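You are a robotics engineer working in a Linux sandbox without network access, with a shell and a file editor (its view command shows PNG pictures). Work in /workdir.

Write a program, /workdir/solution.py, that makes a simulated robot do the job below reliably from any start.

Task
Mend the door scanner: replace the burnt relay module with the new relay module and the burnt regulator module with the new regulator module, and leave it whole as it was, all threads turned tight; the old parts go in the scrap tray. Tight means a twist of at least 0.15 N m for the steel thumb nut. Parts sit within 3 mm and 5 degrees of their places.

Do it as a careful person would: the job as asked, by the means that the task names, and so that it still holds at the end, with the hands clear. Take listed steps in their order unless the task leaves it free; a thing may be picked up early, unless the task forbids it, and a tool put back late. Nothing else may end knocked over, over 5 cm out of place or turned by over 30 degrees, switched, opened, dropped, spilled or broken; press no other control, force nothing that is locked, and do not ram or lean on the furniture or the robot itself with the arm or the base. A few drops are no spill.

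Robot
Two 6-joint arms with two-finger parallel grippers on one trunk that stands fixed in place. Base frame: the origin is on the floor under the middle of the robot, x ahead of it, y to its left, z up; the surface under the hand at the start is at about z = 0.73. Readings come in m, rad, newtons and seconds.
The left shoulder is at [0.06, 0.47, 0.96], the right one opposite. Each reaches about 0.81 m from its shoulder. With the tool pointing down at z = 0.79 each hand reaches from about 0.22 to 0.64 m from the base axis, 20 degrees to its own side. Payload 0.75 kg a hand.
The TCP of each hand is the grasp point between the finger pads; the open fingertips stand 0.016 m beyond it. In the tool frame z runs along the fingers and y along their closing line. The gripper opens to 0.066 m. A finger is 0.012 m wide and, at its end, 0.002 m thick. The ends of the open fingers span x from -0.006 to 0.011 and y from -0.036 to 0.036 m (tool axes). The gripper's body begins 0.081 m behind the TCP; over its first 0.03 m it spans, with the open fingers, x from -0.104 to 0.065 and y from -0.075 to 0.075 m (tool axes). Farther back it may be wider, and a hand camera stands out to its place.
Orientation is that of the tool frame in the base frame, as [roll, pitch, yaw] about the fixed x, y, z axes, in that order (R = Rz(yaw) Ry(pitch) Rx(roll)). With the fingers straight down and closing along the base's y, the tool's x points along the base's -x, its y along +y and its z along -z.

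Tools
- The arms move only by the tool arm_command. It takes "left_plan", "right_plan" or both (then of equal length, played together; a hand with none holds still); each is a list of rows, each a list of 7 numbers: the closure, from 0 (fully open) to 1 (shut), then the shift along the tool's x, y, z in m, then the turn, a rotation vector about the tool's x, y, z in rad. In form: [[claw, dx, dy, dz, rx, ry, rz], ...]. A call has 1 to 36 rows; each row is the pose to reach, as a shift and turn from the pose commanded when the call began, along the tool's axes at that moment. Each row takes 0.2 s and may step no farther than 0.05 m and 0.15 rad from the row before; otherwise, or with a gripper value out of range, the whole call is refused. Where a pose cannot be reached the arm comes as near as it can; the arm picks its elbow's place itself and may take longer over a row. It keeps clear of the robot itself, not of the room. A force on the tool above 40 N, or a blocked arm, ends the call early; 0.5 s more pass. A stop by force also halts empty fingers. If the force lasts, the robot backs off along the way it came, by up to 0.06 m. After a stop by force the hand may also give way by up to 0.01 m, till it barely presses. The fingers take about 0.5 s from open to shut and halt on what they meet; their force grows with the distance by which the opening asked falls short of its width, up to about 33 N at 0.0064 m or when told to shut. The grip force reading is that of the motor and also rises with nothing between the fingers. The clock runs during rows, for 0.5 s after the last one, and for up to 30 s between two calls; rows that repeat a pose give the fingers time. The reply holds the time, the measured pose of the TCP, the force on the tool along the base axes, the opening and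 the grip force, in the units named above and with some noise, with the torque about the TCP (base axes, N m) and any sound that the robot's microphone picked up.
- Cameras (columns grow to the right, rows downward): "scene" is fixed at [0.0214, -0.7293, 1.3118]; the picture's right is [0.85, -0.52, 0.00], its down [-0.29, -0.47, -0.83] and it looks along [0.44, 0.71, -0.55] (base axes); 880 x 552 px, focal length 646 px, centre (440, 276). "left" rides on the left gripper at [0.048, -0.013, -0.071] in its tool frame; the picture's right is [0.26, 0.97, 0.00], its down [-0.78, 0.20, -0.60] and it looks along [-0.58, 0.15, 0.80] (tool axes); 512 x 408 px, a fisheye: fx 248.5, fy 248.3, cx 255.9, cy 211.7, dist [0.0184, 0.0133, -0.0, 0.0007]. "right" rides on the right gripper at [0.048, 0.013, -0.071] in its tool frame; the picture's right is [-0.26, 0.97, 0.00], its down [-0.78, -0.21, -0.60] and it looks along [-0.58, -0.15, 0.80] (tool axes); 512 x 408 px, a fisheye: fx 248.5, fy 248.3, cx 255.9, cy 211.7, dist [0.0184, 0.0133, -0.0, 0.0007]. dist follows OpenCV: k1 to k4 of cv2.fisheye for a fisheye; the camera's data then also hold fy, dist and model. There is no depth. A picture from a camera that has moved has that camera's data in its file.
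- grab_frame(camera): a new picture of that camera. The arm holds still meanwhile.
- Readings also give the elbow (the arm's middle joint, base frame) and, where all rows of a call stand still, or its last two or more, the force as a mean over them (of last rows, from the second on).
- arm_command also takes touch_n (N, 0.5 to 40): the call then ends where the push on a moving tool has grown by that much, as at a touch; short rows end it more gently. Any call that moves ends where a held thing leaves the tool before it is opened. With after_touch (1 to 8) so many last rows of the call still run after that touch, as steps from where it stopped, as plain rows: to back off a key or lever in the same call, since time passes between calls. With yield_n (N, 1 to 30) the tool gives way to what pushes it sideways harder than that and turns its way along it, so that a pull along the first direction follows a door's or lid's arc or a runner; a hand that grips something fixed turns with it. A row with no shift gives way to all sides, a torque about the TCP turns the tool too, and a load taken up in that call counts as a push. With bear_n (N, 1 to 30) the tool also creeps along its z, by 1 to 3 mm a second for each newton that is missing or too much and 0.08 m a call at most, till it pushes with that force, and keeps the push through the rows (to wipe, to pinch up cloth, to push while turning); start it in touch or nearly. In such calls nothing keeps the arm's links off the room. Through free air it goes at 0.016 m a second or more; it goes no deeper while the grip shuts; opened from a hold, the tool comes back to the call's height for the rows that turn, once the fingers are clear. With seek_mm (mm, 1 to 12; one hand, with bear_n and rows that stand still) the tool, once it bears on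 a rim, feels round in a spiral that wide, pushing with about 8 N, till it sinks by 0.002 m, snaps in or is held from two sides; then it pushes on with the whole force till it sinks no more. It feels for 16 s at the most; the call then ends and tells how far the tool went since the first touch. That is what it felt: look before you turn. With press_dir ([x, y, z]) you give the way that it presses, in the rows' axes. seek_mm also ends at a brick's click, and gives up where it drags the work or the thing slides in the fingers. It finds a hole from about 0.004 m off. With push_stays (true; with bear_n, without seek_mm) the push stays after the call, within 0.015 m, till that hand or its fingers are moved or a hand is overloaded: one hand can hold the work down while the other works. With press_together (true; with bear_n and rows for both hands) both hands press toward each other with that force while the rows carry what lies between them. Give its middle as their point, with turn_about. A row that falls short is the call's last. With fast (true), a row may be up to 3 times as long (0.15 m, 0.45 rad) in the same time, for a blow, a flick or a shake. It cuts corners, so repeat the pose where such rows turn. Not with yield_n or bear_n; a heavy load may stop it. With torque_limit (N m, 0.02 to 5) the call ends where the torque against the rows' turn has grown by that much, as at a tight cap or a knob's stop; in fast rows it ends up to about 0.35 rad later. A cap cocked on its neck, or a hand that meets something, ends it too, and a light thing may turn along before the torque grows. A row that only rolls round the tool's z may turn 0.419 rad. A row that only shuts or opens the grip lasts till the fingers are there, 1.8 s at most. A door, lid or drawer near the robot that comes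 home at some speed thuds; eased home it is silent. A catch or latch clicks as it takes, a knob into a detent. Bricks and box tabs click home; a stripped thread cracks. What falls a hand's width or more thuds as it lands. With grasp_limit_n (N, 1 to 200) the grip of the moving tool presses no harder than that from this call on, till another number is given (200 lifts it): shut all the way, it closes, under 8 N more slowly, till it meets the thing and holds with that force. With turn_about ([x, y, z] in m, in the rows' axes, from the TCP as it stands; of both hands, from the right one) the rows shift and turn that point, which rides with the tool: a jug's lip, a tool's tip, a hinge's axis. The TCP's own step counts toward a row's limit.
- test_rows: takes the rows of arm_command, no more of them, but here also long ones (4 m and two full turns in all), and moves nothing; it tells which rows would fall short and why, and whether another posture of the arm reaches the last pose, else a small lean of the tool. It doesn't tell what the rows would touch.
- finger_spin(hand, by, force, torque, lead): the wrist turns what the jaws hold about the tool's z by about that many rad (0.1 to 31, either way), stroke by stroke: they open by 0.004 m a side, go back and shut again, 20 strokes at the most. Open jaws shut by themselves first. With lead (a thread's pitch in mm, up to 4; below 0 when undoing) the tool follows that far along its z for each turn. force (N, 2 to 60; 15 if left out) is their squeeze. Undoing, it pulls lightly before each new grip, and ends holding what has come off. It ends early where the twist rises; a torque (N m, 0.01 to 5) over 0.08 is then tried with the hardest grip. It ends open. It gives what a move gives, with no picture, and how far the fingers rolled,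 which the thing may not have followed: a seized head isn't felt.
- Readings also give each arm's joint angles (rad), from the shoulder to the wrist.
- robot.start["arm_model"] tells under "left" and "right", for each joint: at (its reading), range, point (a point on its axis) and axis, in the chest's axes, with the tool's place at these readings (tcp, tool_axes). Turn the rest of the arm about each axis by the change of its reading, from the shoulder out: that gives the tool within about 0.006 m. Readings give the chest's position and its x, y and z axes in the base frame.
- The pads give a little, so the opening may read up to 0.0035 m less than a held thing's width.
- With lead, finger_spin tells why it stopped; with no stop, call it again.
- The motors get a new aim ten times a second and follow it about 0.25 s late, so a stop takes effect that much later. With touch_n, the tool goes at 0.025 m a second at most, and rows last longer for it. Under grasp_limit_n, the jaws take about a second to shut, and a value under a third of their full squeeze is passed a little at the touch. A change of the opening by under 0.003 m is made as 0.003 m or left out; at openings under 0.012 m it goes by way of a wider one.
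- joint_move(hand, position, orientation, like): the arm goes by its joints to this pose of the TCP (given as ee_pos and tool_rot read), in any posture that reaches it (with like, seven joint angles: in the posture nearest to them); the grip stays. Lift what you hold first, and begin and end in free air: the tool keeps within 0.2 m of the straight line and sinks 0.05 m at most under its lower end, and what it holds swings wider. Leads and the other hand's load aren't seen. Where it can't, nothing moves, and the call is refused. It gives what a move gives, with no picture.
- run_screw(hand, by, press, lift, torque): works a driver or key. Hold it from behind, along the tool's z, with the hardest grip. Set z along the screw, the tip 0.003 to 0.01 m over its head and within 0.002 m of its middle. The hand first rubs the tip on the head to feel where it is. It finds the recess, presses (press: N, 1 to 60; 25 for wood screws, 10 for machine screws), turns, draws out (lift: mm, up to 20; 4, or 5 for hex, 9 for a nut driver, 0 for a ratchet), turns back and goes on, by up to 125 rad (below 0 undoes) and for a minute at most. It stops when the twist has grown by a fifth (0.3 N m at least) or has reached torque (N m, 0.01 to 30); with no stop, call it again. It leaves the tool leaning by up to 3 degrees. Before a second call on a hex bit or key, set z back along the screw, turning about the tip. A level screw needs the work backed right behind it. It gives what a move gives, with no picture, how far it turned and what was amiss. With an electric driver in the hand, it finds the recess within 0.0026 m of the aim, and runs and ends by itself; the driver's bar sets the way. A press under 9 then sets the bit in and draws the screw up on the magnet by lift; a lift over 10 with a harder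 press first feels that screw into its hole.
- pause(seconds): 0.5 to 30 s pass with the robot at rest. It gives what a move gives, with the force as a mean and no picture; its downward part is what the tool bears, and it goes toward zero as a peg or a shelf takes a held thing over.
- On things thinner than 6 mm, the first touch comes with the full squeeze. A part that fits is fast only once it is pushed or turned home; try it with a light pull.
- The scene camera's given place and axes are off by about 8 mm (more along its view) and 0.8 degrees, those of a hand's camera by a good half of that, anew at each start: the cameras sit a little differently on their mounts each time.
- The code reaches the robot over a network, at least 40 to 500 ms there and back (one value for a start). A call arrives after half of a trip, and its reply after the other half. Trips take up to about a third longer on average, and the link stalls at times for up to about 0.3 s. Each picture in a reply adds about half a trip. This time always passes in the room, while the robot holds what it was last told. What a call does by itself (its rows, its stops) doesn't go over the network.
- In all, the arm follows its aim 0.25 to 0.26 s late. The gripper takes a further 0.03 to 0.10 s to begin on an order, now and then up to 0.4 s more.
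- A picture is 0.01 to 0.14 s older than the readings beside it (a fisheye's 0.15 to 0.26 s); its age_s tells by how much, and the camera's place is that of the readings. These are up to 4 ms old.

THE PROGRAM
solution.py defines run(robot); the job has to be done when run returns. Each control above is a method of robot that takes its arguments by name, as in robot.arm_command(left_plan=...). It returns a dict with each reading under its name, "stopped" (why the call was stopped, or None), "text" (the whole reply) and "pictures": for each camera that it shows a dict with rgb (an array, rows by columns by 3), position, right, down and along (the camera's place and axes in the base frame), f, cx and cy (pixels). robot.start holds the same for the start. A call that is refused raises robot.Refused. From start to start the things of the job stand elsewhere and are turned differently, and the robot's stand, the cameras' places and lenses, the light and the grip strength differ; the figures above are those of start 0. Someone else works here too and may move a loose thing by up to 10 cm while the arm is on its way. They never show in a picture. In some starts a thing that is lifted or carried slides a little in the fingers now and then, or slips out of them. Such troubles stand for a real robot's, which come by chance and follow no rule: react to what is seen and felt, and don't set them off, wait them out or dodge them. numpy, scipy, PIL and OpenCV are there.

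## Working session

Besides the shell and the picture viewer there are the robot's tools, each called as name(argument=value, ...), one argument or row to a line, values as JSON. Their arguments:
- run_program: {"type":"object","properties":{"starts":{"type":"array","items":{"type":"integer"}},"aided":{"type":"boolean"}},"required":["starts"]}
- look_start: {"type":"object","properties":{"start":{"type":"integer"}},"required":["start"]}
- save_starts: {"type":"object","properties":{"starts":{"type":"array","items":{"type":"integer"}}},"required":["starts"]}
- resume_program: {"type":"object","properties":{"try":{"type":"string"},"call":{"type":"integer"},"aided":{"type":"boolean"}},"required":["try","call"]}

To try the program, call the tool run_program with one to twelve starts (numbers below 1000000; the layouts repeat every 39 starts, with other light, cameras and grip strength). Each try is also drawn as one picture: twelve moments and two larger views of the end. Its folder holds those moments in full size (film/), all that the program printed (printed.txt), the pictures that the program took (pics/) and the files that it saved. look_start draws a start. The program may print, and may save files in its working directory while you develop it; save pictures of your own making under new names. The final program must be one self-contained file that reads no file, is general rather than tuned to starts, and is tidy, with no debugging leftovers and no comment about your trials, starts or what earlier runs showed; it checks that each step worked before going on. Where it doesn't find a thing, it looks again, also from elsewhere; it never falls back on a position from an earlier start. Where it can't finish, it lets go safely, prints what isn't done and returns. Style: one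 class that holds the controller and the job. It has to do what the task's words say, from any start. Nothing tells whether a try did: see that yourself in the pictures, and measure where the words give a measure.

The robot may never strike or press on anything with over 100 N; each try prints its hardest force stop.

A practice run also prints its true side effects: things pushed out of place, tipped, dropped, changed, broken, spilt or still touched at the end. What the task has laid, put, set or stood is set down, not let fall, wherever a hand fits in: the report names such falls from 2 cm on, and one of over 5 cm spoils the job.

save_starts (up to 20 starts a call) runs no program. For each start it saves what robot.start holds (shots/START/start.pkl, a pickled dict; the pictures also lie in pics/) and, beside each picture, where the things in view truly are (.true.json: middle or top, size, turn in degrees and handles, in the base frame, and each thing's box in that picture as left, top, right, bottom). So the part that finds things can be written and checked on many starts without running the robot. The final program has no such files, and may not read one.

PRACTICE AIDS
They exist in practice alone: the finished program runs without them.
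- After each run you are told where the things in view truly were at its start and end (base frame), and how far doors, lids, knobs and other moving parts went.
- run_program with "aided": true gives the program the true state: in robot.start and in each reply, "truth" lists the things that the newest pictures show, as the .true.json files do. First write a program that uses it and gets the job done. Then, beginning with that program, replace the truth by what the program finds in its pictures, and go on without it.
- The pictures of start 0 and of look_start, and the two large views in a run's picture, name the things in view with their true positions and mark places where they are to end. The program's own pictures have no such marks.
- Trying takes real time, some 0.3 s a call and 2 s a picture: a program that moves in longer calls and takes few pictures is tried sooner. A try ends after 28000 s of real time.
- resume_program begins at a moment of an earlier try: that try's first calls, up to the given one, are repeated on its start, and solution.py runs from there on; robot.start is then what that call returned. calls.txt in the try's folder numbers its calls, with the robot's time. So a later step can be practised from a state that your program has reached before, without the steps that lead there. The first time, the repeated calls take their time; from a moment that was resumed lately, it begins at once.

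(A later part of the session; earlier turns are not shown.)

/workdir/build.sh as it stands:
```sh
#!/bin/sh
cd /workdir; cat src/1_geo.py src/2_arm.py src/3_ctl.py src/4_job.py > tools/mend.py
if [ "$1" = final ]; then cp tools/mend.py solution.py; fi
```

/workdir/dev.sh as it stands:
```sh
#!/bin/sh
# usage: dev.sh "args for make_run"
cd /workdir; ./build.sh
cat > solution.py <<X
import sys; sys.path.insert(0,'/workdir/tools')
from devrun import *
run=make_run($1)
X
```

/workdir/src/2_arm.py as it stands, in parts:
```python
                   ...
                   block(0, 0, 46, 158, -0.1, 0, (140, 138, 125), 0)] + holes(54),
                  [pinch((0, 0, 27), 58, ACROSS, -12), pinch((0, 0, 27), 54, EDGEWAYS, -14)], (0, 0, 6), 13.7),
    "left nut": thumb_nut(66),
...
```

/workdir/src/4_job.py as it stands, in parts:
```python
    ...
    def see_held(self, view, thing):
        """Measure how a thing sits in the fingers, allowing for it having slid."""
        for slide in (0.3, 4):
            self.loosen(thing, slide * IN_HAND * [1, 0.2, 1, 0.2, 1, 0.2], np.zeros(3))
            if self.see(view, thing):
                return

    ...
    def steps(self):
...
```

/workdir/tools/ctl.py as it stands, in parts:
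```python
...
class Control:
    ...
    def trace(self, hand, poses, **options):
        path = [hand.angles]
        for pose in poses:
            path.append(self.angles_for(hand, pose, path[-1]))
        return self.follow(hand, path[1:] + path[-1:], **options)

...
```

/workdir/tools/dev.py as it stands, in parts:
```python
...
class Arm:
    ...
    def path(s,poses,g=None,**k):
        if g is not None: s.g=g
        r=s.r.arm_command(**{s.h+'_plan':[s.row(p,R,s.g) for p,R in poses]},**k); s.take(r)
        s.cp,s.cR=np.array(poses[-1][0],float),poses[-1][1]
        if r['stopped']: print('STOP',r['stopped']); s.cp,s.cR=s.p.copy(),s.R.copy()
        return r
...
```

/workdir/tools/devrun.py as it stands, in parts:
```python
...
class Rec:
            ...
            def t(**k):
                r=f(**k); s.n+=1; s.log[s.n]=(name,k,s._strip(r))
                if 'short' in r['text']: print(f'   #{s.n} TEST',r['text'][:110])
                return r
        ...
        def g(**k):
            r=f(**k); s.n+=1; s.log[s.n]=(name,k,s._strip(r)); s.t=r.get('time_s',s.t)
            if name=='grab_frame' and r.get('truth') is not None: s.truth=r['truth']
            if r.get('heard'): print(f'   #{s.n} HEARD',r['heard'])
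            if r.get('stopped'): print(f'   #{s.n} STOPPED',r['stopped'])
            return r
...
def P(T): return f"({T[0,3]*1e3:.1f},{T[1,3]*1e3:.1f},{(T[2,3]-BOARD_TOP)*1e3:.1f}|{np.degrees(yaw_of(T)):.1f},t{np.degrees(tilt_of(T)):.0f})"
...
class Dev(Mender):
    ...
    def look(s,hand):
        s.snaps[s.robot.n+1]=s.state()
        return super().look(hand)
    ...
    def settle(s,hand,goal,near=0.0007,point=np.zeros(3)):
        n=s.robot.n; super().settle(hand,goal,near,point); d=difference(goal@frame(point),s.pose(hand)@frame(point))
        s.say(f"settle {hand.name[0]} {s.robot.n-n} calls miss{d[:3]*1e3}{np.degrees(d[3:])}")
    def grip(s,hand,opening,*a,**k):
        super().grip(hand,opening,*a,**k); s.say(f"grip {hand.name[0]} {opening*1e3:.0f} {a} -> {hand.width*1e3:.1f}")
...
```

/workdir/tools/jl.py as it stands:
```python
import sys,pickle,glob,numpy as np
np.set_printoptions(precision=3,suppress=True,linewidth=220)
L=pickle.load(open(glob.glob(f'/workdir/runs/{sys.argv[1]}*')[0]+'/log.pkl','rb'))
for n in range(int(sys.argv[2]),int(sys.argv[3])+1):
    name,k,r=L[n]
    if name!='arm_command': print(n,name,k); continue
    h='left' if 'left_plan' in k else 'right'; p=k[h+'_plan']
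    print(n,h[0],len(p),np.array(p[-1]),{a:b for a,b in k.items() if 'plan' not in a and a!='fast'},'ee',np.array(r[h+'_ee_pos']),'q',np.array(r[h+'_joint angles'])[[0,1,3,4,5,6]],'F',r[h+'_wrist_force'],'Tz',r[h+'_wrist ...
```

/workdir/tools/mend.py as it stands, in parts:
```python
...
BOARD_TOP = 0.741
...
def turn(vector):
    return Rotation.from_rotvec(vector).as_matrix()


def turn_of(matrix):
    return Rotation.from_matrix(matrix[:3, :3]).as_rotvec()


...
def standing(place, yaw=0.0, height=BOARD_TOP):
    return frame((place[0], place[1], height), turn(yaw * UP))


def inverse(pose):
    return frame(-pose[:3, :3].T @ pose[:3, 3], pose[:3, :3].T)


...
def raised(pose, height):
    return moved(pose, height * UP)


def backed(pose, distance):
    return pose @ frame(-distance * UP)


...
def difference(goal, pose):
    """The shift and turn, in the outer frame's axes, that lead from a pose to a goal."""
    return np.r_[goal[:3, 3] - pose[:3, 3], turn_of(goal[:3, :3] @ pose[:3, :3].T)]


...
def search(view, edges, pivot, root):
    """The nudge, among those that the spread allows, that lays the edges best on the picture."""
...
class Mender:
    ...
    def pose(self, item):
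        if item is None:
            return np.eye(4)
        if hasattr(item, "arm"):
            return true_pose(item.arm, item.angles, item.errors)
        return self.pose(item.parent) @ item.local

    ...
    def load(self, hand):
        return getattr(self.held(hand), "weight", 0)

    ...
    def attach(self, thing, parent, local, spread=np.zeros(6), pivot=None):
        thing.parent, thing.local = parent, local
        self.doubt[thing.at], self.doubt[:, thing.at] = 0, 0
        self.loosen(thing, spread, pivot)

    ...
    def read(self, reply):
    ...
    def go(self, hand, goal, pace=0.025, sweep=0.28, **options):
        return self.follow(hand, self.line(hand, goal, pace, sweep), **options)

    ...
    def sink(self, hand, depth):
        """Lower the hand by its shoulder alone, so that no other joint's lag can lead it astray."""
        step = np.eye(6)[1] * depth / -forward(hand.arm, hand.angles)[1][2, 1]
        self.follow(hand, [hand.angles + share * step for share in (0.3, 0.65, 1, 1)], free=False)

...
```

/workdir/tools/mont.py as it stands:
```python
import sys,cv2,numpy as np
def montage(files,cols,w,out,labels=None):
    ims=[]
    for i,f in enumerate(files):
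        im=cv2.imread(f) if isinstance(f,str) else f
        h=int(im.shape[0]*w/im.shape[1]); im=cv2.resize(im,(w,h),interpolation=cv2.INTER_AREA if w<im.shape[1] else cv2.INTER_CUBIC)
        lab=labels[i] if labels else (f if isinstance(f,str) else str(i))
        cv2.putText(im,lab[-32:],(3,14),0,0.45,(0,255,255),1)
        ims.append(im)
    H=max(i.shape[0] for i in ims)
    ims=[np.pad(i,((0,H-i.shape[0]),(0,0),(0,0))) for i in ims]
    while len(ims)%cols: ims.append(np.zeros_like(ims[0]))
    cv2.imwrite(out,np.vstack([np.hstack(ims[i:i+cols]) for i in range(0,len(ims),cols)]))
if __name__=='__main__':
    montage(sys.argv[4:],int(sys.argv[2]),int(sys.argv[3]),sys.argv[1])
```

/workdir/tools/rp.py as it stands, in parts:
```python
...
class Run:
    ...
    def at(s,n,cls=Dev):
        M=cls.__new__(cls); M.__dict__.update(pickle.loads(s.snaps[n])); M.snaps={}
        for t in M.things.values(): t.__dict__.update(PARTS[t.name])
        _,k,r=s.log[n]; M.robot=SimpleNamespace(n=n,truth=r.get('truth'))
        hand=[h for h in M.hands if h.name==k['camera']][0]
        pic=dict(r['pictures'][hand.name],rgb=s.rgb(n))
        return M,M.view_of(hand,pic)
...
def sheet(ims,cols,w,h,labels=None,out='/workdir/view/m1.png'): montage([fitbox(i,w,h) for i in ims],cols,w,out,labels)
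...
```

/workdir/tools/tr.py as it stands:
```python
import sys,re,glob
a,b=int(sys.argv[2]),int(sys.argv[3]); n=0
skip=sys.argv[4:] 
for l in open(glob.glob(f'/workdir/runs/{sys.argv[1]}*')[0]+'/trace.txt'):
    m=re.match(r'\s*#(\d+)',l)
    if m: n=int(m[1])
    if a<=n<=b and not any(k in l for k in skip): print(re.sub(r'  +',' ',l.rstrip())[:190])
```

```bash
cd /workdir && cat runs/041_start42/calls.txt | sed -n '70,84p' | cut -c1-150; cat > solution.py <<'X'
import sys; sys.path.insert(0,'/workdir/tools')
from devrun import *
def run(robot):
    M=Dev.__new__(Dev); M.__dict__.update(pickle.loads(pickle.load(open('/workdir/runs/041_start42/snaps.pkl','rb'))[749])); M.robot=Rec(robot,748); M.snaps={}
    hand=M.hands[1]; t=M.things['cover']
    def show(tag):
        r=M.robot.grab_frame(camera='scene'); print(tag,P(M.pose(hand)),hand.width,[(x['centre'],x['tilt']) for x in r['truth'] if 'cover' in x['name']])
        M.look(hand)
    place=standing((0.4918,-0.161),0,BOARD_TOP+0.0134); place[:3,:3]=turn((0,0.48,0))
    print(P(M.pose(t)),turn_of(M.pose(t)))
    M.settle(hand, raised(place, 0.002) @ inverse(t.local), near=0.0015)
    M.sink(hand, M.pose(t)[2, 3] - place[2, 3] + 0.0005); show('down')
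    M.attach(t,None,M.pose(t)); M.grip(hand,0.066); show('open')
    for k in range(4):
        M.go(hand, backed(M.pose(hand), 0.009), pace=0.01); show('back')
X
```

```text
70 245.2 s grab_frame
71 253.1 s arm_command
72 255.3 s arm_command
73 255.7 s grab_frame
74 258.9 s arm_command
75 259.2 s grab_frame
76 273.6 s arm_command
77 273.9 s test_rows
78 274.3 s test_rows
79 276.9 s arm_command
80 279.5 s arm_command
81 279.9 s grab_frame
82 281.9 s arm_command
83 282.2 s grab_frame
84 284.4 s arm_command
```

resume_program(
  try="041_start42",
  call=748,
  aided=true,
)

```text
start 42: the program ran to its end; ended at 1460 s after 19 calls; force stops 0; side effects: door plate was pushed out of place; door cover is still touched; picture: runs/042_start42/film.png
truly, at the start (base frame, m): scanner cover middle [0.419, -0.015, 0.774], turned -90.0 degrees; new relay module middle [0.419, 0.154, 0.753], turned 164.0 degrees; new regulator module middle [0.27, 0.307, 0.753], turned -100.0 degrees; steel thumb nut middle [0.418, 0.051, 0.808], turned -90.0 degrees; steel thumb nut middle [0.419, -0.081, 0.808], turned -90.0 degrees; door scrap top [0.329, -0.315, 0.745], turned -90.0 degrees; scanner back plate middle [0.419, -0.015, 0.776], turned -90.0 degrees; grey project board middle [0.406, -0.015, 0.735], turned -90.0 degrees; scrap tray middle [0.329, -0.315, 0.755], turned -90.0 degrees; leaflet middle [0.676, -0.015, 0.863], turned -90.0 degrees
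truly, at the end (base frame, m): module clamp middle [0.366, 0.002, 0.766], turned -87.0 degrees; coil board middle [0.366, 0.001, 0.787], turned -87.0 degrees; scanner cover middle [0.474, -0.162, 0.781], turned -96.0 degrees; new relay module middle [0.365, 0.029, 0.763], turned -87.0 degrees; new regulator module middle [0.368, -0.028, 0.763], turned -87.0 degrees; steel thumb nut middle [0.335, 0.17, 0.748], turned 166.0 degrees; steel thumb nut middle [0.373, -0.17, 0.748], turned 146.0 degrees; burnt relay module middle [0.33, -0.281, 0.757], turned -91.0 degrees; burnt regulator module middle [0.331, -0.345, 0.757], turned -179.0 degrees; door scrap top [0.33, -0.315, 0.745], turned -90.0 degrees; grey project board middle [0.406, -0.015, 0.735], turned -90.0 degrees; scanner back plate middle [0.367, 0.001, 0.776], turned -87.0 degrees; scrap tray middle [0.33, -0.315, 0.755], turned -90.0 degrees; leaflet middle [0.676, -0.015, 0.863], turned -90.0 degrees
(490.6,-161.6,50.9|-0.1,t28) [-0.   0.5 -0. ]
#749 settle r 1 calls miss[ 0.3 -1.5 -1.2][-0.5 -0.1 -0.1]
down (491.5,-158.3,45.1|-99.5,t117) 0.052 [([0.504, -0.161, 0.779], 28)]
#753 grip r 66 () -> 66.0
open (491.4,-158.9,44.5|-100.2,t118) 0.066 [([0.5, -0.161, 0.777], 21)]
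back (485.0,-158.9,50.8|-99.9,t117) 0.066 [([0.496, -0.161, 0.778], 28)]
back (476.9,-158.3,56.0|-99.8,t117) 0.066 [([0.489, -0.16, 0.78], 34)]
back (469.1,-156.8,60.6|-99.7,t117) 0.066 [([0.482, -0.161, 0.78], 41)]
back (461.2,-156.3,65.6|-99.5,t117) 0.066 [([0.474, -0.162, 0.781], 48)]
```

```bash
cd /workdir && ls runs/042_start42/pics | tail -14; cat > /tmp/t.py <<'X'
from rp import *
fs=sorted(glob.glob('runs/042_start42/pics/*scene.png'),key=lambda f:int(os.path.basename(f).split('_')[0]))[-6:]
hs=sorted(glob.glob('runs/042_start42/pics/*right.png'),key=lambda f:int(os.path.basename(f).split('_')[0]))[-6:]
sheet([cv2.imread(f)[200:520,400:800] for f in fs[::2]]+[cv2.imread(f) for f in hs[::2]],3,512,408)
X
./py /tmp/t.py
```

```text
814_right.json
814_right.png
816_scene.json
816_scene.png
817_right.json
817_right.png
819_scene.json
819_scene.png
820_right.json
820_right.png
822_scene.json
822_scene.png
823_right.json
823_right.png
```

View /workdir/view/m1.png

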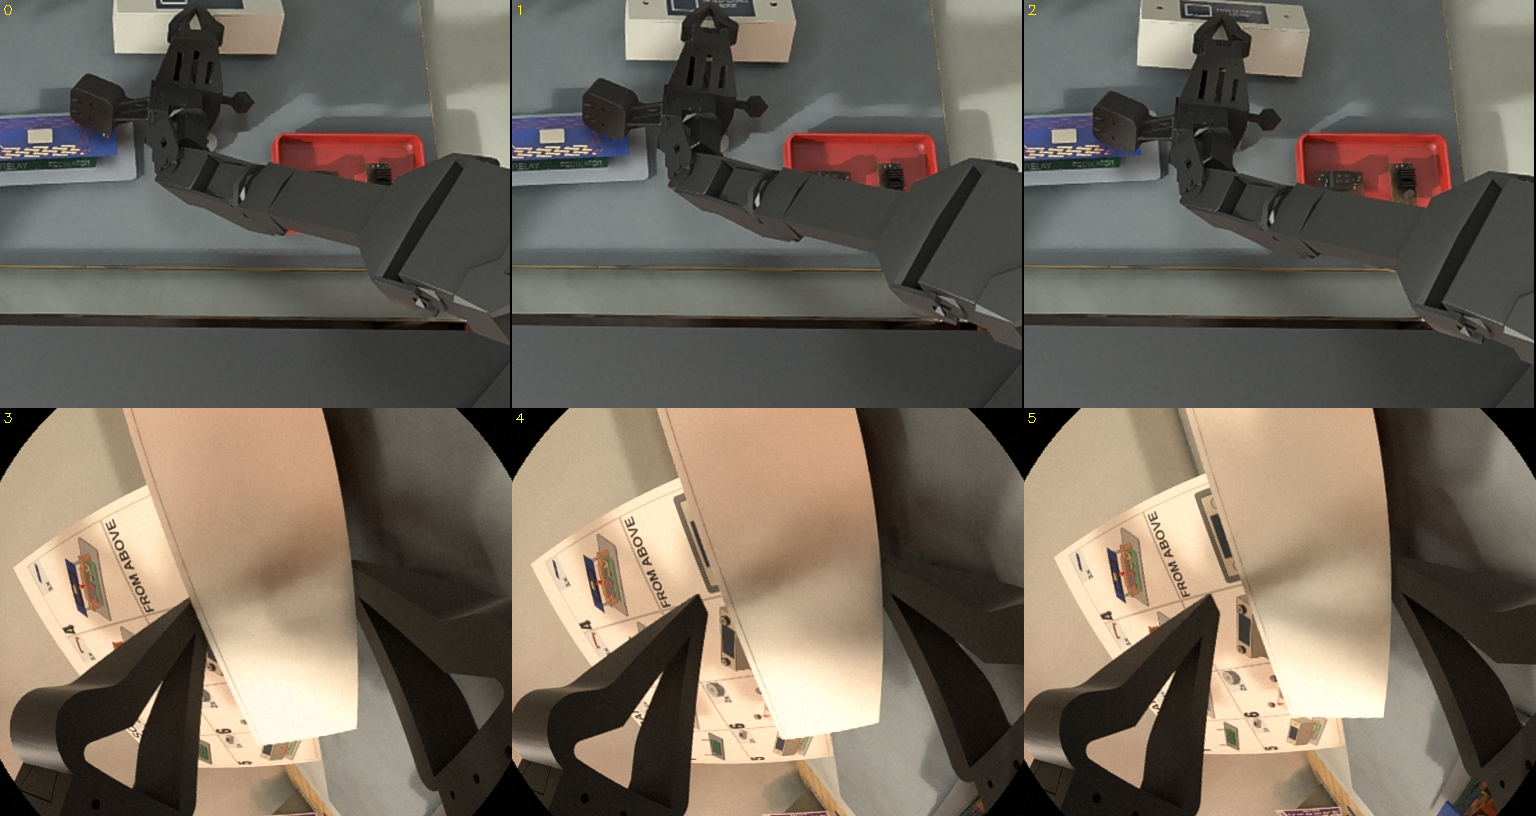

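```bash
cd /workdir && sed -i 's/EDGEWAYS, -14)/EDGEWAYS, -19)/' src/2_arm.py && ./dev.sh "resume='041_start42', step=15, stop=16, snap=724" && grep -n "STEP\|^#72[0-9]" runs/041_start42/trace.txt | head -3; python - <<'X'
import pickle,sys
sys.path.insert(0,'tools')
print([ (a,b) for a,b,_ in pickle.load(open('/workdir/runs/041_start42/steps.pkl','rb'))][-3:])
X
```

```text
1:#675 ===== STEP 15 put_on ['cover'] t=1310
34:#720     guesses cover 4.0s 0.88(457.4,-162.5,30.0|-0.0,t91) 0.64(452.2,-158.5,45.0|-17.7,t108) 0.47(455.2,-103.1,33.9|-0.0,t95) 0.45(486.3,-162.8,54.9|2.0,t167)
35:#720     inspect cover (457.4,-162.5,30.0|-0.0,t91)
[(610, 'put_on'), (675, 'put_on'), (874, 'f')]
```

resume_program(
  try="041_start42",
  call=723,
  aided=true,
)

```text
start 42: the program ran to its end; ended at 1555 s after 78 calls; force stops 0; side effects: door plate was pushed out of place; picture: runs/043_start42/film.png
truly, at the start (base frame, m): scanner cover middle [0.419, -0.015, 0.774], turned -90.0 degrees; new relay module middle [0.419, 0.154, 0.753], turned 164.0 degrees; new regulator module middle [0.27, 0.307, 0.753], turned -100.0 degrees; steel thumb nut middle [0.418, 0.051, 0.808], turned -90.0 degrees; steel thumb nut middle [0.419, -0.081, 0.808], turned -90.0 degrees; door scrap top [0.329, -0.315, 0.745], turned -90.0 degrees; scanner back plate middle [0.419, -0.015, 0.776], turned -90.0 degrees; grey project board middle [0.406, -0.015, 0.735], turned -90.0 degrees; scrap tray middle [0.329, -0.315, 0.755], turned -90.0 degrees; leaflet middle [0.676, -0.015, 0.863], turned -90.0 degrees
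truly, at the end (base frame, m): module clamp middle [0.366, 0.002, 0.766], turned -87.0 degrees; coil board middle [0.366, 0.001, 0.787], turned -87.0 degrees; scanner cover middle [0.366, 0.002, 0.774], turned -87.0 degrees; new relay module middle [0.365, 0.029, 0.763], turned -87.0 degrees; steel thumb nut middle [0.335, 0.17, 0.748], turned 166.0 degrees; steel thumb nut middle [0.373, -0.17, 0.748], turned 146.0 degrees; burnt relay module middle [0.33, -0.281, 0.757], turned -91.0 degrees; burnt regulator module middle [0.331, -0.345, 0.757], turned -179.0 degrees; door scrap top [0.33, -0.315, 0.745], turned -90.0 degrees; scrap tray middle [0.33, -0.315, 0.755], turned -90.0 degrees; scanner back plate middle [0.367, 0.001, 0.776], turned -87.0 degrees; grey project board middle [0.406, -0.015, 0.735], turned -90.0 degrees
SUMMARY
#801 The scanner is mended.
END calls 801 time 1554.5 cpu 42.725342949
```

```bash
cd /workdir && cut -c1-190 runs/043_start42/trace.txt | grep -v "trial\|TEST\|settle\|guesses" | head -70
```

```text
#723 ===== STEP 15 put_on ['cover'] t=1401
#726 look_over right [ 503. -162.  780.] 0.17 0 
#729 inspect cover (457.2,-162.5,30.2|0.0,t91)
#729   look_over right [ 484. -162.  771.] 0.137 -1.528 
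#731   look_over right [ 484. -162.  771.] 0.137 0.872 
#733 inspected cover True (457.7,-162.2,29.5|0.0,t90) None err[ 0.7 -1.1  0.6] dyaw 0.0 tilt 90
#733 put_aside cover 
#741   plan cover 50 goals 0.5s right w54 o66 grasp[-18.9   2.1  27. ] at(484.7,-160.0,48.5|92.6,t174) goal(491.8,-161.0,13.4|0.0,t28) hand(487.5,-159.0,46.1|-100.3,t117)
#741   pick cover  
#744     see r cover: ok 1.0 d[-0.3  0.4 -0.4][0.1 0.3 0. ] (457.5,-161.9,29.4|0.1,t90) err[ 0.5 -0.8  0.3] dyaw 0.1 tilt 90
#746     see r cover: ok 1.0 d[ 0.   0.1 -0.4][0.  0.1 0. ] (457.5,-161.8,29.3|0.1,t90) err[ 0.5 -0.7  0.2] dyaw 0.1 tilt 90
#749     grip r 0 () -> 53.0
#749   set_down right cover (491.8,-161.0,13.4|0.0,t28) 
#753     see r cover: NO 0.09 d[ 0.2  0.1 -0.1][0.2 0.  0.1] (489.6,-162.0,53.0|0.0,t28) err[-0.7  0.7 -0.2] dyaw 0.0 tilt 28
#753     see r cover: NO 0.06 d[ 0.3 -0.1 -0.2][ 0.1 -0.   0. ] (489.6,-162.0,53.0|0.0,t28) err[-0.7  0.7 -0.2] dyaw 0.0 tilt 28
#755     release right cover None (492.2,-160.3,13.6|0.1,t28) 
#757       grip r 71 () -> 66.0
#760     lose cover 
#760     look_over right [ 505. -160.  779.] 0.17 0 
#763     inspect cover (487.3,-162.5,-0.0|0.4,t0)
#763       look_over right [ 487. -162.  768.] 0.131 -1.122 
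#765       look_over right [ 487. -162.  768.] 0.131 1.278 
#767     inspected cover True (487.0,-162.0,-0.0|0.3,t0) None err[ 0.3 -0.9 -0. ] dyaw -0.7 tilt 0
#770 plan cover 1 goals 0.1s right w58 o66 grasp[ 0.  0. 39.] at(487.4,-161.9,39.0|-60.9,t180) goal(367.5,1.8,6.0|2.8,t0) hand(367.5,1.8,45.0|91.0,t180)
#770 look_over right [367.   2. 741.] 0.13 0 
#773 see r scanner: ok 0.78 d[ 0.1 -0.1  0. ][ 0.  -0.1  0.2] (367.4,1.7,0.0|3.0,t0) err[0.4 0.7 0.5] dyaw -0.0 tilt 0
#773 pick cover  
#775   see r cover: ok 0.98 d[0.1 0.1 0.1][ 0.  -0.2  0. ] (487.1,-161.9,-0.0|0.3,t0) err[ 0.3 -0.8 -0. ] dyaw -0.7 tilt 0
#777   see r cover: ok 0.96 d[ 0.1  0.  -0. ][-0.  -0.1 -0. ] (487.2,-161.8,-0.0|0.3,t0) err[ 0.3 -0.8 -0. ] dyaw -0.7 tilt 0
#780   grip r 0 () -> 57.2
#780 slip_on right cover (0.0,0.0,-735.0|0.0,t0) 
#783   see r cover: ok 0.89 d[ 0.2 -0.1  0.9][ 0.  -0.3  0. ] (368.9,0.9,84.0|2.9,t0) err[0.7 1.  0. ] dyaw -0.1 tilt 0
#783   see r scanner: NO None d[0. 0. 0.][0. 0. 0.] (367.4,1.7,0.0|3.0,t0) err[0.4 0.7 0.5] dyaw -0.0 tilt 0
#785   see r cover: ok 0.92 d[-0.  0. -0.][ 0. -0. -0.] (367.7,0.6,26.4|3.0,t0) err[0.7 0.7 0.4] dyaw 0.0 tilt 0
#785   see r scanner: NO None d[0. 0. 0.][0. 0. 0.] (367.4,1.7,0.0|3.0,t0) err[0.4 0.7 0.5] dyaw -0.0 tilt 0
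#790   see r cover: ok 0.93 d[-0.  0. -0.][ 0.  0. -0.] (366.7,1.5,14.7|2.9,t1) err[0.9 0.7 0.7] dyaw -0.1 tilt 0
#790   see r scanner: ok 0.75 d[ 0.3 -0.  -0. ][-0.   0.  -0.2] (367.7,1.7,0.0|2.8,t0) err[0.7 0.7 0.5] dyaw -0.2 tilt 0
#792 see r cover: ok 0.92 d[-0.  -0.1  0. ][-0.2  0.  -0. ] (367.5,2.1,6.1|2.6,t0) err[1.5 1.1 0.1] dyaw -0.4 tilt 0
#792 see r scanner: ok 0.38 d[0.2 0.1 0. ][ 0.   0.  -0.1] (367.9,1.8,0.0|2.7,t0) err[0.9 0.8 0.5] dyaw -0.3 tilt 0
#792 release right cover scanner (0.0,0.0,-735.0|0.0,t0) 
#794   grip r 75 () -> 66.0
#795 ===== STEP 16 f [] t=1544
#795 free_hands 
#796   grip r 66 () -> 66.0
The scanner is mended.
```

```bash
cd /workdir && python tools/tr.py 038_start55 380 660 TEST trial guesses | cut -c1-180 | head -110
```

```text
#383 settle l 6 calls miss[-0. 0. -0.1][ 0.2 -0.3 0.2]
#386 pick burnt relay
#389 see r scanner: ok 0.69 d[0.4 1.4 0.5][0.1 0.1 0.1] (376.2,0.9,0.0|-3.4,t0) err[-3.8 -3.1 0.5] dyaw -1.4 tilt 0
#391 see r scanner: ok 0.68 d[0.3 0.1 0.4][-0. 0.1 0. ] (376.7,1.1,0.0|-3.3,t0) err[-3.3 -2.9 0.5] dyaw -1.3 tilt 0
#392 settle r 1 calls miss[-0.2 -0.2 0.6][0. 0. 0.1]
#393 settle r 1 calls miss[-0.3 -0.1 -0.5][-0. 0.2 0.1]
#394 grip r 0 () -> 14.3
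 #395 HEARD pop
#397 match scanner 0.47 (376.5,1.0,0.7|-3.3,t1) err[-3.3 -2.9 0.5] dyaw -1.3 tilt 0
#397 set_down right burnt relay (371.6,-233.9,4.0|-1.2,t0)
#400 see r burnt relay: ok 0.55 d[-0. -0.4 -0.2][0. 0. 0.] (370.8,-233.4,87.8|-0.9,t1) err[-6.3 -2.5 0.7] dyaw -0.9 tilt 1
#402 settle r 2 calls miss[ 0.6 -0.4 0.8][-0.2 0.3 -0.3]
#403 release right burnt relay None (371.0,-233.7,4.0|-1.2,t0)
#405 grip r 32 () -> 32.2
#407 see r burnt relay: ok 0.59 d[-0. 0.4 0.1][ 0. -0. -0.1] (371.0,-233.4,4.0|-1.2,t0) err[-7. -2.4 -0.1] dyaw -1.2 tilt 0
#410 ===== STEP 10 plug_in ['new relay'] t=762
#415 plan new relay 1 goals 0.0s left w16 o36 grasp[ 2. 0. 13.] at(386.1,213.5,13.0|-91.1,t180) goal(378.3,28.9,10.0|-3.3,t0) hand(380.3,28.8,23.0|93.6,t180)
#415 pick new relay
#417 see l new relay: ok 0.92 d[2. 1.7 0.5][ 0. -0. 0.2] (385.7,214.9,0.0|-0.3,t0) err[-0.3 -1.1 -0.1] dyaw -1.3 tilt 0
#419 see l new relay: ok 0.92 d[-0.1 0.2 0.5][-0. -0. -0.] (385.7,215.1,0.0|-0.3,t0) err[-0.3 -0.9 -0.1] dyaw -1.3 tilt 0
#420 settle l 1 calls miss[ 0.3 0.6 -0.3][ 0.3 -0.2 0.5]
#424 settle l 4 calls miss[ 0.2 -0. 0.2][ 0.1 -0.2 0.3]
#425 grip l 0 () -> 14.3
#425 wiggle_in left new relay
#428 see l new relay: ok 0.93 d[-0.1 -2.1 0.4][-0.1 -0. -0.3] (383.0,31.8,83.0|-3.3,t0) err[-4. -1.3 0.9] dyaw -1.3 tilt 1
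#428 see l scanner: ok 0.7 d[-0. 1.1 0.2][ 0. 0. -0.1] (376.5,1.7,0.0|-3.3,t0) err[-3.5 -2.3 0.5] dyaw -1.3 tilt 0
#430 see l new relay: ok 0.93 d[-0. -0. 0.1][-0.2 -0.1 0. ] (380.4,30.9,26.3|-3.4,t0) err[-3.6 -1.1 1.2] dyaw -1.4 tilt 1
#430 see l scanner: ok 0.63 d[-0.2 0.3 0.3][-0. -0. 0.1] (376.3,1.9,0.0|-3.3,t0) err[-3.7 -2.1 0.5] dyaw -1.3 tilt 0
#432 settle l 2 calls miss[-0.3 0.1 0.2][ 0.1 -0.2 -0. ]
#443 see l new relay: ok 0.95 d[-0. -0. 0.3][-0.4 0. 0. ] (381.0,30.9,19.8|-3.1,t1) err[-4. -1. 1.7] dyaw -1.1 tilt 0
#443 see l scanner: ok 0.69 d[ 0.3 -0. 0.5][-0. -0. 0.] (376.5,1.9,0.0|-3.3,t0) err[-3.5 -2.1 0.5] dyaw -1.3 tilt 0
#447 settle l 4 calls miss[-0.1 -0. 0.1][ 0. -0. -0.1]
#458 see l new relay: ok 0.95 d[-0. -0. 0.2][-0.3 -0. 0. ] (380.8,31.7,19.3|-3.2,t0) err[-3.2 -1.3 1.2] dyaw -1.2 tilt 0
#458 see l scanner: ok 0.72 d[ 0.2 -0.1 0.2][-0. -0. -0.] (376.6,1.8,0.0|-3.3,t0) err[-4.4 -1.2 0.5] dyaw -1.3 tilt 0
#463 settle l 5 calls miss[-0.4 -0.3 0.1][-0.2 0. -0. ]
#474 see l new relay: ok 0.96 d[-0. 0. 0.1][-0.1 -0. 0. ] (381.1,31.4,19.4|-3.1,t0) err[-3.9 -1.5 0.3] dyaw -1.1 tilt 0
#474 see l scanner: ok 0.7 d[ 0.1 -0.1 0.2][-0. -0. 0.] (376.7,1.8,0.0|-3.3,t0) err[-4.3 -1.2 0.5] dyaw -1.3 tilt 0
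#478 settle l 4 calls miss[-0.3 0. 0.3][ 0. 0.1 -0.1]
#489 see l new relay: ok 0.96 d[-0. -0. 0.2][-0.3 -0. 0. ] (380.8,31.4,19.5|-3.2,t0) err[-3.2 -1.5 0.4] dyaw -1.2 tilt 0
#489 see l scanner: ok 0.71 d[ 0. -0.1 0.3][-0. -0. -0.] (376.7,1.7,0.0|-3.3,t0) err[-4.3 -1.3 0.5] dyaw -1.3 tilt 0
Trouble: the new relay doesn't go in
#489 free_hands
#489 set_down left new relay (385.7,215.1,0.0|-0.3,t0)
#492 see l new relay: ok 0.94 d[ 0. -0.1 -0.4][0.1 0. 0. ] (383.8,217.3,83.7|-0.4,t0) err[ 0.8 -1.6 0.6] dyaw -1.4 tilt 0
#493 settle l 1 calls miss[ 0.2 0.9 -0.8][ 0.2 0.2 -0.2]
#494 release left new relay None (384.6,214.6,0.0|-0.1,t0)
#496 grip l 32 () -> 32.2
#498 see l new relay: ok 0.92 d[2. 2.1 0.5][ 0. -0. 0.4] (386.1,216.3,0.0|0.3,t0) err[-0.9 -1.7 -0.1] dyaw -0.7 tilt 0
#499 grip l 32 () -> 32.2
#507 plan new relay 1 goals 0.0s left w16 o36 grasp[ 2. 0. 13.] at(388.1,216.3,13.0|0.0,t180) goal(378.1,29.4,10.0|-3.3,t0) hand(380.1,29.2,23.0|92.1,t180)
#507 pick new relay
#509 see l new relay: ok 0.93 d[-0. -0. 0.3][-0. 0. 0.] (386.0,216.3,0.0|0.3,t0) err[-1. -1.7 -0.1] dyaw -0.7 tilt 0
#511 see l new relay: ok 0.92 d[ 0. -0.3 0.4][-0. -0. -0.1] (386.1,216.0,0.0|0.3,t0) err[-0.9 -2. -0.1] dyaw -0.7 tilt 0
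#513 settle l 2 calls miss[ 0.8 -0.1 0.9][-0.2 -0. 0.1]
#514 settle l 1 calls miss[-0. 0.2 -0.8][-0.1 0.2 0.2]
#515 grip l 0 () -> 14.3
#515 wiggle_in left new relay
#518 see l new relay: ok 0.95 d[-0.4 -1.5 -0.3][-0.5 0.3 -0.1] (380.1,30.7,80.9|-3.5,t1) err[-3.8 -2.2 0.8] dyaw -0.5 tilt 2
#518 see l scanner: ok 0.75 d[ 0.2 -0.1 0.3][-0. 0. -0.1] (376.7,1.3,0.0|-3.3,t0) err[-4.3 -1.7 0.5] dyaw -1.3 tilt 0
#520 see l new relay: ok 0.95 d[-0. 0.1 0.2][0.1 0. 0.1] (380.1,31.5,27.6|-3.0,t0) err[-3.9 -1.5 0.5] dyaw -1.0 tilt 2
#520 see l scanner: ok 0.75 d[-0.3 0.1 0.3][ 0. -0. 0.1] (376.4,1.4,0.0|-3.3,t0) err[-4.6 -1.6 0.5] dyaw -1.3 tilt 0
#522 settle l 2 calls miss[ 0.3 -0.5 0.3][0.1 0.1 0.1]
#533 see l new relay: ok 0.94 d[0.1 0. 0.4][-0.3 0. -0. ] (379.5,30.5,18.9|-3.4,t0) err[-3.5 -1.4 0.8] dyaw -1.4 tilt 0
#533 see l scanner: ok 0.68 d[ 0.3 -0.2 0.3][-0. -0. 0.] (376.6,1.2,0.0|-3.3,t0) err[-4.4 -1.8 0.5] dyaw -1.3 tilt 0
#536 settle l 3 calls miss[0.1 0.1 0. ][ 0.1 -0. -0.2]
#547 see l new relay: ok 0.96 d[0.1 0. 0.2][-0.2 0. -0. ] (381.3,29.7,19.5|-3.1,t1) err[-3.7 -1.2 1.4] dyaw -1.1 tilt 0
#547 see l scanner: ok 0.66 d[ 0.1 -0.1 0.2][-0. -0. 0.] (376.7,1.1,0.0|-3.3,t0) err[-4.3 -1.9 0.5] dyaw -1.3 tilt 0
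#549 settle l 2 calls miss[ 0. 0.2 -0.5][ 0. -0.4 -0. ]
#560 see l new relay: ok 0.95 d[ 0.1 -0. 0.2][-0.2 0. -0. ] (381.1,30.0,19.5|-3.1,t0) err[-4. -1.9 1.4] dyaw -1.1 tilt 0
#560 see l scanner: ok 0.72 d[-0.1 -0.1 0.2][-0. -0. -0.] (376.6,1.0,0.0|-3.3,t0) err[-4.4 -2. 0.5] dyaw -1.3 tilt 0
#561 settle l 1 calls miss[-0. -0.5 0.2][ 0.2 -0.1 -0.1]
#572 see l new relay: ok 0.95 d[ 0.1 -0. 0.1][-0.1 0. -0. ] (380.5,30.4,19.5|-3.2,t0) err[-3.5 -1.5 1.4] dyaw -1.2 tilt 0
#572 see l scanner: ok 0.67 d[ 0.1 -0.4 0.2][-0. -0. -0.1] (376.7,0.7,0.0|-3.3,t0) err[-4.3 -2.3 0.5] dyaw -1.3 tilt 0
Trouble: the new relay doesn't go in
#572 free_hands
#572 set_down left new relay (386.1,216.0,0.0|0.3,t0)
#575 see l new relay: ok 0.95 d[ 0.1 -0. -0.3][ 0.2 0. -0. ] (386.9,217.5,85.5|-0.1,t0) err[-0.2 -1.5 0.4] dyaw -1.1 tilt 0
#576 settle l 1 calls miss[-0.1 1.5 -0.3][ 0.1 0.2 -0.3]
#577 release left new relay None (385.4,215.3,0.0|0.5,t0)
#579 grip l 32 () -> 32.2
#581 see l new relay: ok 0.93 d[2.6 2.1 0.4][0. 0. 0.1] (387.4,217.0,0.0|0.7,t0) err[-0.6 -2. -0.1] dyaw -1.3 tilt 0
#582 grip l 32 () -> 32.2
#590 plan new relay 1 goals 0.0s left w16 o36 grasp[ 2. 0. 13.] at(389.4,217.0,13.0|0.0,t180) goal(378.0,28.3,10.0|-3.3,t0) hand(380.0,28.2,23.0|93.0,t180)
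#590 pick new relay
#592 see l new relay: ok 0.92 d[-0. -0.3 0.2][-0. 0. -0.1] (387.4,216.8,0.0|0.6,t0) err[-0.6 -2.2 -0.1] dyaw -1.4 tilt 0
#594 see l new relay: ok 0.93 d[-0.2 0.3 0.1][ 0. -0. 0.1] (387.2,217.0,0.0|0.7,t0) err[-0.8 -2. -0.1] dyaw -1.3 tilt 0
#597 settle l 3 calls miss[-0.2 0.3 -0. ][0. 0.3 0. ]
#603 settle l 6 calls miss[-0.1 0.5 -0. ][-0.1 0.1 -0.1]
#604 grip l 0 () -> 14.3
#604 wiggle_in left new relay
#607 see l new relay: ok 0.93 d[-0.1 -1.9 -0.2][-0.3 0. -0.3] (379.4,28.8,80.8|-3.6,t0) err[-3.6 -2.2 0.7] dyaw -0.6 tilt 0
#607 see l scanner: ok 0.7 d[ 0.2 -0.1 0.3][-0. -0. -0.1] (376.6,0.3,0.0|-3.3,t0) err[-4.4 -2.7 0.5] dyaw -1.3 tilt 0
#609 see l new relay: ok 0.96 d[-0. 0.1 0.3][-0. -0.1 0. ] (378.4,30.0,25.0|-3.3,t0) err[-4.6 -2.1 0.9] dyaw -1.3 tilt 1
#609 see l scanner: ok 0.7 d[-0.3 0.2 0.4][-0. -0. 0.1] (376.3,0.5,0.0|-3.3,t0) err[-4.7 -2.5 0.5] dyaw -1.3 tilt 0
#615 settle l 6 calls miss[-0.3 -0.2 -0. ][-0.1 0.1 0.1]
#626 see l new relay: ok 0.96 d[-0.1 -0. 0.2][-0.2 -0. 0. ] (380.7,30.2,19.3|-3.5,t0) err[-4.3 -1.8 0.2] dyaw -1.5 tilt 0
#626 see l scanner: ok 0.7 d[0.1 0. 0.1][-0. -0. 0.] (376.4,0.5,0.0|-3.2,t0) err[-4.6 -2.5 0.5] dyaw -1.2 tilt 0
#634 settle l 8 calls miss[ 0.3 -0. 0.2][ 0. 0.1 -0.1]
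#644 see l new relay: ok 0.96 d[-0. -0.1 0.2][-0.3 0. 0. ] (377.4,29.3,13.8|-3.1,t0) err[-4.5 -1.6 0.7] dyaw -1.1 tilt 0
#644 see l scanner: ok 0.74 d[-0.3 0.3 0.3][-0. -0. 0.1] (376.2,0.8,0.0|-3.2,t0) err[-4.8 -2.2 0.5] dyaw -1.2 tilt 0
 #646 HEARD snap
#648 release left new relay scanner (0.0,28.0,-731.0|0.0,t0)
#650 grip l 32 () -> 32.2
#651 ===== STEP 11 scrap ['burnt regulator', -0.033] t=1088
#656 look_over right [ 371. -268. 741.] 0.13 0
#658 see r scrap tray: ok 0.43 d[-0. -0.1 -0.1][-0. 0. 0.3] (371.0,-268.1,0.0|-0.7,t0) err[-8. -3.1 -0. ] dyaw -0.7 tilt 0
#658 pull right burnt regulator (370.6,-301.1,4.0|-0.7,t0)
#658 hold_down left 0.029
```

```bash
cd /workdir && python tools/tr.py 038_start57 50 90 | cut -c1-180; python tools/jl.py 038_start57 62 68 | cut -c1-220
```

```text
 #50 TEST left hand would fall short: row 10 (row 10: the arm would meet the robot's body; short by 0.05 m and 0.0 rad;
 #51 TEST left hand would fall short: row 10 (row 10: the arm would meet the robot's body; short by 0.061 m and 0.0 rad;
 #52 TEST left hand would fall short: row 10 (row 10: the arm would meet the robot's body; short by 0.035 m and 0.0 rad;
 #53 TEST left hand would fall short: row 10 (row 10: the arm would meet the robot's body; short by 0.05 m and 0.0 rad;
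 #54 TEST left hand would fall short: row 10 (row 10: the arm would meet the robot's body; short by 0.023 m and 0.0 rad;
 #56 TEST left hand would fall short: row 8, 9, 10 (row 8: the arm would meet the robot's body; short by 0.023 m and 0.3
 #57 TEST left hand would fall short: row 9 (row 9: the arm would meet the robot's body; short by 0.007 m and 0.087 rad;
 #60 TEST left hand would fall short: row 9 (row 9: the arm would meet the robot's body; short by 0.007 m and 0.105 rad;
#63 plan new relay 282 goals 0.5s left w48 o66 grasp[5. 0. 8.5] at(282.2,156.9,-0.1|19.0,t158) goal(340.2,240.0,4.3|90.0,t41) hand(340.2,249.4,7.5|-90.0,t134)
#63 pick new relay
#66 see l new relay: ok 0.47 d[-0.8 0.3 0.1][-1.7 0.8 0.3] (288.2,154.5,6.9|159.7,t108) err[-0.7 -2.5 1.2] dyaw -6.3 tilt 107
Trouble: the left hand fell short
#67 free_hands
#68 grip l 66 () -> 66.0
#74 put_aside new relay
 #75 TEST left hand would fall short: row 7, 8, 9, 10 (row 7: the arm would meet the robot's body; short by 0.019 m and
 #76 TEST left hand would fall short: row 7, 8, 9, 10 (row 7: the arm would meet the robot's body; short by 0.004 m and
 #77 TEST left hand would fall short: row 8, 9, 10 (row 8: the arm would meet the robot's body; short by 0.037 m and 0.1
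 #78 TEST left hand would fall short: row 8, 9, 10 (row 8: the arm would meet the robot's body; short by 0.021 m and 0.2
 #79 TEST left hand would fall short: row 8, 9, 10 (row 8: the arm would meet the robot's body; short by 0.021 m and 0.0
 #80 TEST left hand would fall short: row 9, 10 (row 9: the arm would meet the robot's body; short by 0.035 m and 0.401
 #81 TEST left hand would fall short: row 8, 9, 10 (row 8: the arm would meet the robot's body; short by 0.004 m and 0.0
 #82 TEST left hand would fall short: row 9, 10 (row 9: the arm would meet the robot's body; short by 0.004 m and 0.052
 #83 TEST left hand would fall short: row 9, 10 (row 9: the arm would meet the robot's body; short by 0.021 m and 0.052
 #84 TEST left hand would fall short: row 10 (row 10: the arm would meet the robot's body; short by 0.051 m and 0.0 rad;
 #85 TEST left hand would fall short: row 10 (row 10: the arm would meet the robot's body; short by 0.065 m and 0.0 rad;
 #86 TEST left hand would fall short: row 10 (row 10: the arm would meet the robot's body; short by 0.038 m and 0.0 rad;
 #87 TEST left hand would fall short: row 10 (row 10: the arm would meet the robot's body; short by 0.054 m and 0.0 rad;
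 #88 TEST left hand would fall short: row 10 (row 10: the arm would meet the robot's body; short by 0.027 m and 0.0 rad;
 #89 TEST left hand would fall short: row 10 (row 10: the arm would meet the robot's body; short by 0.039 m and 0.0 rad;
 #90 TEST left hand would fall short: row 10 (row 10: the arm would meet the robot's body; short by 0.016 m and 0.0 rad;
62 test_rows {'left_plan': [[0.0, -0.0019884025147156037, -0.001889944138213689, 0.0022539294481524544, 0.005678349398293653, 0.0006433585664020026, 0.003333113923828661], [0.0, -0.00640888716278036, -0.01469890356623460
63 test_rows {'left_plan': [[0.0, -0.0019884025147156037, -0.001889944138213689, 0.0022539294481524544, 0.005678349398293653, 0.0006433585664020026, 0.003333113923828661], [0.0, 0.0074397488416041106, -0.0029764107135295
64 l 6 [ 0.     0.055 -0.087  0.097 -0.161 -0.235  0.131] {} ee [0.28  0.204 0.84 ] q [ 1.035  0.188  2.162 -0.393  0.761  1.211] F [1.1, -1.1, 2.0] Tz 0.07 w 0.066 
65 l 5 [ 0.     0.024 -0.055  0.028  0.075 -0.115  0.11 ] {} ee [0.257 0.16  0.798] q [ 1.183  0.332  2.162 -0.618  0.595  1.457] F [-0.7, 3.7, 2.5] Tz 0.12 w 0.066 
66 grab_frame {'camera': 'left'}
67 l 3 [ 0.     0.004  0.005  0.025  0.022  0.015 -0.016] {} ee [0.261 0.157 0.784] q [ 1.168  0.37   2.168 -0.656  0.532  1.496] F [0.2, -1.5, 1.6] Tz 0.11 w 0.066 
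68 l 2 [ 0.  0.  0. -0.  0.  0.  0.] {'grasp_limit_n': 200} ee [0.261 0.158 0.784] q [ 1.168  0.37   2.168 -0.658  0.532  1.496] F [0.5, -0.6, 2.2] Tz 0.1 w 0.066 
```

```bash
cd /workdir && cat > /tmp/t.py <<'X'
import glob,re,collections
S=collections.defaultdict(list)
for d in sorted(glob.glob('runs/03[578]*/trace.txt')):
    L=open(d).read().split('\n'); cur=None
    for l in L:
        m=re.search(r'#(\d+) +(slip_on|wiggle_in) (left|right) ([a-z ]+?) *(\(|$)',l)
        if m: cur=m[4].replace('left ','').replace('right ',''); got=[0,int(m[1]),0]; S[cur].append(got); continue
        if cur and 'settle' in l: got[0]+=1
        if cur and ('release' in l or 'Trouble' in l or 'grip' in l): cur=None
for k,v in S.items():
    print(k,len(v),' '.join(str(g[0]) for g in v))
X
./py /tmp/t.py; cat > /tmp/t.py <<'X'
from rp import *
R=Run('038_start55')
for n0,n1 in ((443,458),(458,474),(533,547),(626,644)):
    M,v=R.at(n0); hand=M.hands[0]; t=M.things['new relay']; M.see_held(v,t)
    goal=M.pose(M.scanner)@raised(t.seat,t.mouth)
    for n in range(n0+1,n1):
        M.read(R.log[n][2]); d=difference(M.pose(t),goal); print(n,d[:3]*1e3,np.degrees(d[3:]),R.log[n][2]['left_wrist_force'])
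    print()
X
./py /tmp/t.py | cut -c1-120
```

```text
new relay 27 1 1 1 1 1 1 1 1 1 1 1 1 1 1 1 1 1 1 0 1 1 1 4 4 2 1 1
new regulator 25 1 1 1 1 1 1 1 1 1 1 1 1 1 1 1 1 1 1 1 1 1 0 4 1 1
clamp 28 1 1 1 9 1 7 1 1 1 1 1 1 1 1 1 1 1 1 1 0 1 0 1 1 1 1 0 5
coil board 27 2 5 3 0 2 9 1 1 2 1 1 1 2 1 1 1 1 1 1 1 1 0 1 0 3 1 1
cover 24 3 3 2 1 8 1 0 1 1 1 1 1 1 1 1 1 1 0 1 1 1 0 1 0
nut 46 2 2 2 1 1 1 2 1 0 4 1 2 1 1 1 1 0 2 1 1 1 3 1 1 3 1 2 1 2 1 1 1 1 1 0 1 1 0 1 1 0 1 0 1 1 1
#443 see l new relay: ok 0.95 d[-0.  -0.   0.3][-0.4  0.   0. ] (381.0,30.9,19.8|-3.1,t1) err[-4.  -1.   1.7] dyaw -1.1 
444 [ 1.  -0.1  2. ] [-0.1 -0.1 -0.1] [-5.3, 8.0, 0.7]
445 [1. 0. 2.] [-0.  -0.1 -0. ] [-5.0, 5.9, 1.7]
446 [ 1.8 -1.6  2.1] [-0.  -0.1  0. ] [-5.7, 8.4, 2.8]
447 [ 0.7 -0.5  2. ] [-0.   0.   0.1] [8.1, -9.5, 0.0]
448 [ 0.7 -0.5  2. ] [0.1 0.1 0. ] [-4.2, 7.4, 6.0]
449 [ 0.9 -0.4  1.5] [-0.1 -0.1  0.2] [1.1, -1.4, 19.3]
450 [ 0.9 -0.6  1.5] [-0.3 -0.3  0.2] [1.4, -2.1, 17.1]
451 [ 1.  -0.6  1.7] [0.3 0.1 0.1] [-6.0, 9.8, 13.4]
452 [ 1.1 -0.8  1.6] [-0.  -0.2  0.2] [3.5, -6.5, 7.6]
453 [ 1.3 -0.9  1.5] [-0.2 -0.4  0.2] [2.2, -2.3, 16.6]
454 [ 1.2 -0.8  1.7] [ 0.3 -0.  -0.1] [-6.6, 9.9, 13.0]
455 [ 0.7 -0.4  1.7] [-0.6 -0.3 -0.1] [7.1, -8.3, 7.3]
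456 [ 1.1 -0.4  1.8] [0.3 0.2 0. ] [-7.0, 10.3, 14.0]
457 [ 1.4 -0.5  1.6] [-0.  0. -0.] [-0.8, -0.8, 18.1]

#458 see l new relay: ok 0.95 d[-0.  -0.   0.2][-0.3 -0.   0. ] (380.8,31.7,19.3|-3.2,t0) err[-3.2 -1.3  1.2] dyaw -1.2 
459 [0.5 0.4 2.1] [ 0.4  0.1 -0.1] [-5.3, 7.8, 1.4]
460 [ 1.5 -0.9  2. ] [ 0.1 -0.1 -0.1] [2.7, -3.3, -0.8]
461 [ 1.3 -0.8  1.9] [ 0.1 -0.1 -0.1] [5.0, -6.3, -2.7]
462 [ 1.2 -0.6  2. ] [ 0.2 -0.  -0. ] [4.2, -6.3, -2.8]
463 [ 1.  -0.4  1.9] [ 0.2 -0.  -0. ] [4.8, -7.3, -1.7]
464 [ 0.8 -0.2  1.7] [ 0.2 -0.  -0. ] [3.0, -3.6, 10.6]
465 [ 0.9 -0.2  1.5] [-0.5 -0.2  0. ] [3.8, -4.8, 15.3]
466 [ 0.8 -0.3  1.6] [-0.5 -0.2  0. ] [-3.0, 5.6, 10.4]
467 [ 0.9 -0.4  1.7] [-0.2 -0.   0.1] [-6.8, 10.6, 13.2]
468 [ 1.  -0.3  1.5] [-0.3 -0.1 -0. ] [1.7, -4.1, 16.7]
469 [ 0.9 -0.3  1.5] [-0.3 -0.2  0.1] [-0.4, -0.2, 16.0]
470 [ 1.7 -1.5  1.6] [-0.1 -0.  -0. ] [-0.5, 1.5, 13.4]
471 [ 1.2 -0.8  1.7] [-0.7 -0.6 -0. ] [7.0, -8.8, 6.4]
472 [ 1.2 -0.9  1.6] [-0.2  0.1  0.1] [-5.1, 9.9, 11.6]
473 [ 1.2 -0.8  1.5] [-0.2  0.   0.1] [-0.2, -0.6, 16.0]

#533 see l new relay: ok 0.94 d[0.1 0.  0.4][-0.3  0.  -0. ] (379.5,30.5,18.9|-3.4,t0) err[-3.5 -1.4  0.8] dyaw -1.4 til
534 [-0.4 -1.2  1.4] [-0.3  0.2 -0.2] [-5.6, 8.5, 0.2]
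535 [ 1.3 -2.1  3.1] [-0.3 -0.2  0.1] [0.0, -1.5, -1.5]
536 [ 0.5 -0.8  2. ] [-0.1  0.   0.2] [1.4, -3.1, 4.5]
537 [ 0.6 -0.8  1.9] [0.  0.  0.1] [-1.2, 2.0, 7.3]
538 [ 0.9 -1.   1.7] [-0.2 -0.2  0.1] [-2.4, 3.7, 17.0]
539 [ 0.9 -1.   1.6] [-0.2 -0.2  0.1] [1.1, -2.0, 17.5]
540 [ 0.9 -1.3  1.7] [-0.2 -0.1  0.1] [-8.0, 10.5, 14.5]
541 [ 1.1 -1.4  1.6] [-0.3 -0.2  0.1] [1.7, -4.0, 17.0]
542 [ 0.8 -1.6  1.4] [-0.3 -0.3  0.1] [3.7, -3.8, 16.5]
543 [ 1.2 -1.9  1.7] [-0.1  0.2 -0. ] [-5.3, 5.4, 12.6]
544 [ 1.3 -2.1  1.8] [-0.8 -0.2 -0.1] [5.8, -9.7, 7.2]
545 [ 1.4 -2.1  1.6] [-0.4 -0.1  0.1] [-4.9, 7.7, 11.3]
546 [ 1.5 -2.1  1.5] [-0.5 -0.2  0.1] [0.8, -2.2, 17.6]

#626 see l new relay: ok 0.96 d[-0.1 -0.   0.2][-0.2 -0.   0. ] (380.7,30.2,19.3|-3.5,t0) err[-4.3 -1.8  0.2] dyaw -1.5 
627 [0.5 0.5 1.9] [-0.   0.2 -0.1] [-6.0, 7.6, 1.0]
628 [ 2.  -2.   1.8] [-0.3 -0.  -0.1] [3.2, -3.4, 0.8]
629 [ 1.1 -0.6  1.7] [-0.1  0.1 -0.1] [6.5, -8.8, -0.9]
630 [ 0.8 -0.3  1.7] [-0.   0.1  0.3] [6.6, -9.0, -1.6]
631 [0.4 0.1 1.7] [-0.   0.1 -0. ] [2.9, -3.3, -2.7]
632 [ 1.3 -0.4  1.9] [-0.1 -0.2  0. ] [3.0, -4.9, -0.1]
633 [0.6 0.3 1.7] [ 0.  -0.   0.2] [0.9, -0.8, 0.3]
634 [ 0.2 -0.5  1.8] [-0.  -0.1  0.1] [2.3, -1.8, -0.4]
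635 [ 0.1 -0.5  1.4] [-0.1 -0.1  0.1] [3.0, -3.4, 7.7]
636 [-0.1 -0.3  1. ] [-0.4  0.1  0. ] [2.4, -2.6, 14.2]
637 [-0.  -0.4  0.9] [-0.4  0.1  0. ] [2.5, -4.0, 15.0]
638 [-0.  -0.6  0.9] [-0.1  0.3 -0. ] [-5.8, 8.6, 12.1]
639 [-0.1 -0.6  0.7] [-0.5 -0.  -0.3] [1.2, -2.4, 14.8]
640 [-0.2 -0.7  0.7] [-0.5 -0.  -0.1] [-0.2, 1.4, 10.6]
641 [-0.3 -0.8  0.9] [ 0.2  0.4 -0.2] [-8.1, 9.2, 11.7]
642 [-0.6 -0.9  1. ] [-1.  -0.4 -0.1] [7.2, -11.8, 4.1]
643 [-2.2 -1.3 -4.1] [-0.1  0.2  0. ] [-2.8, 3.4, 2.7]
```

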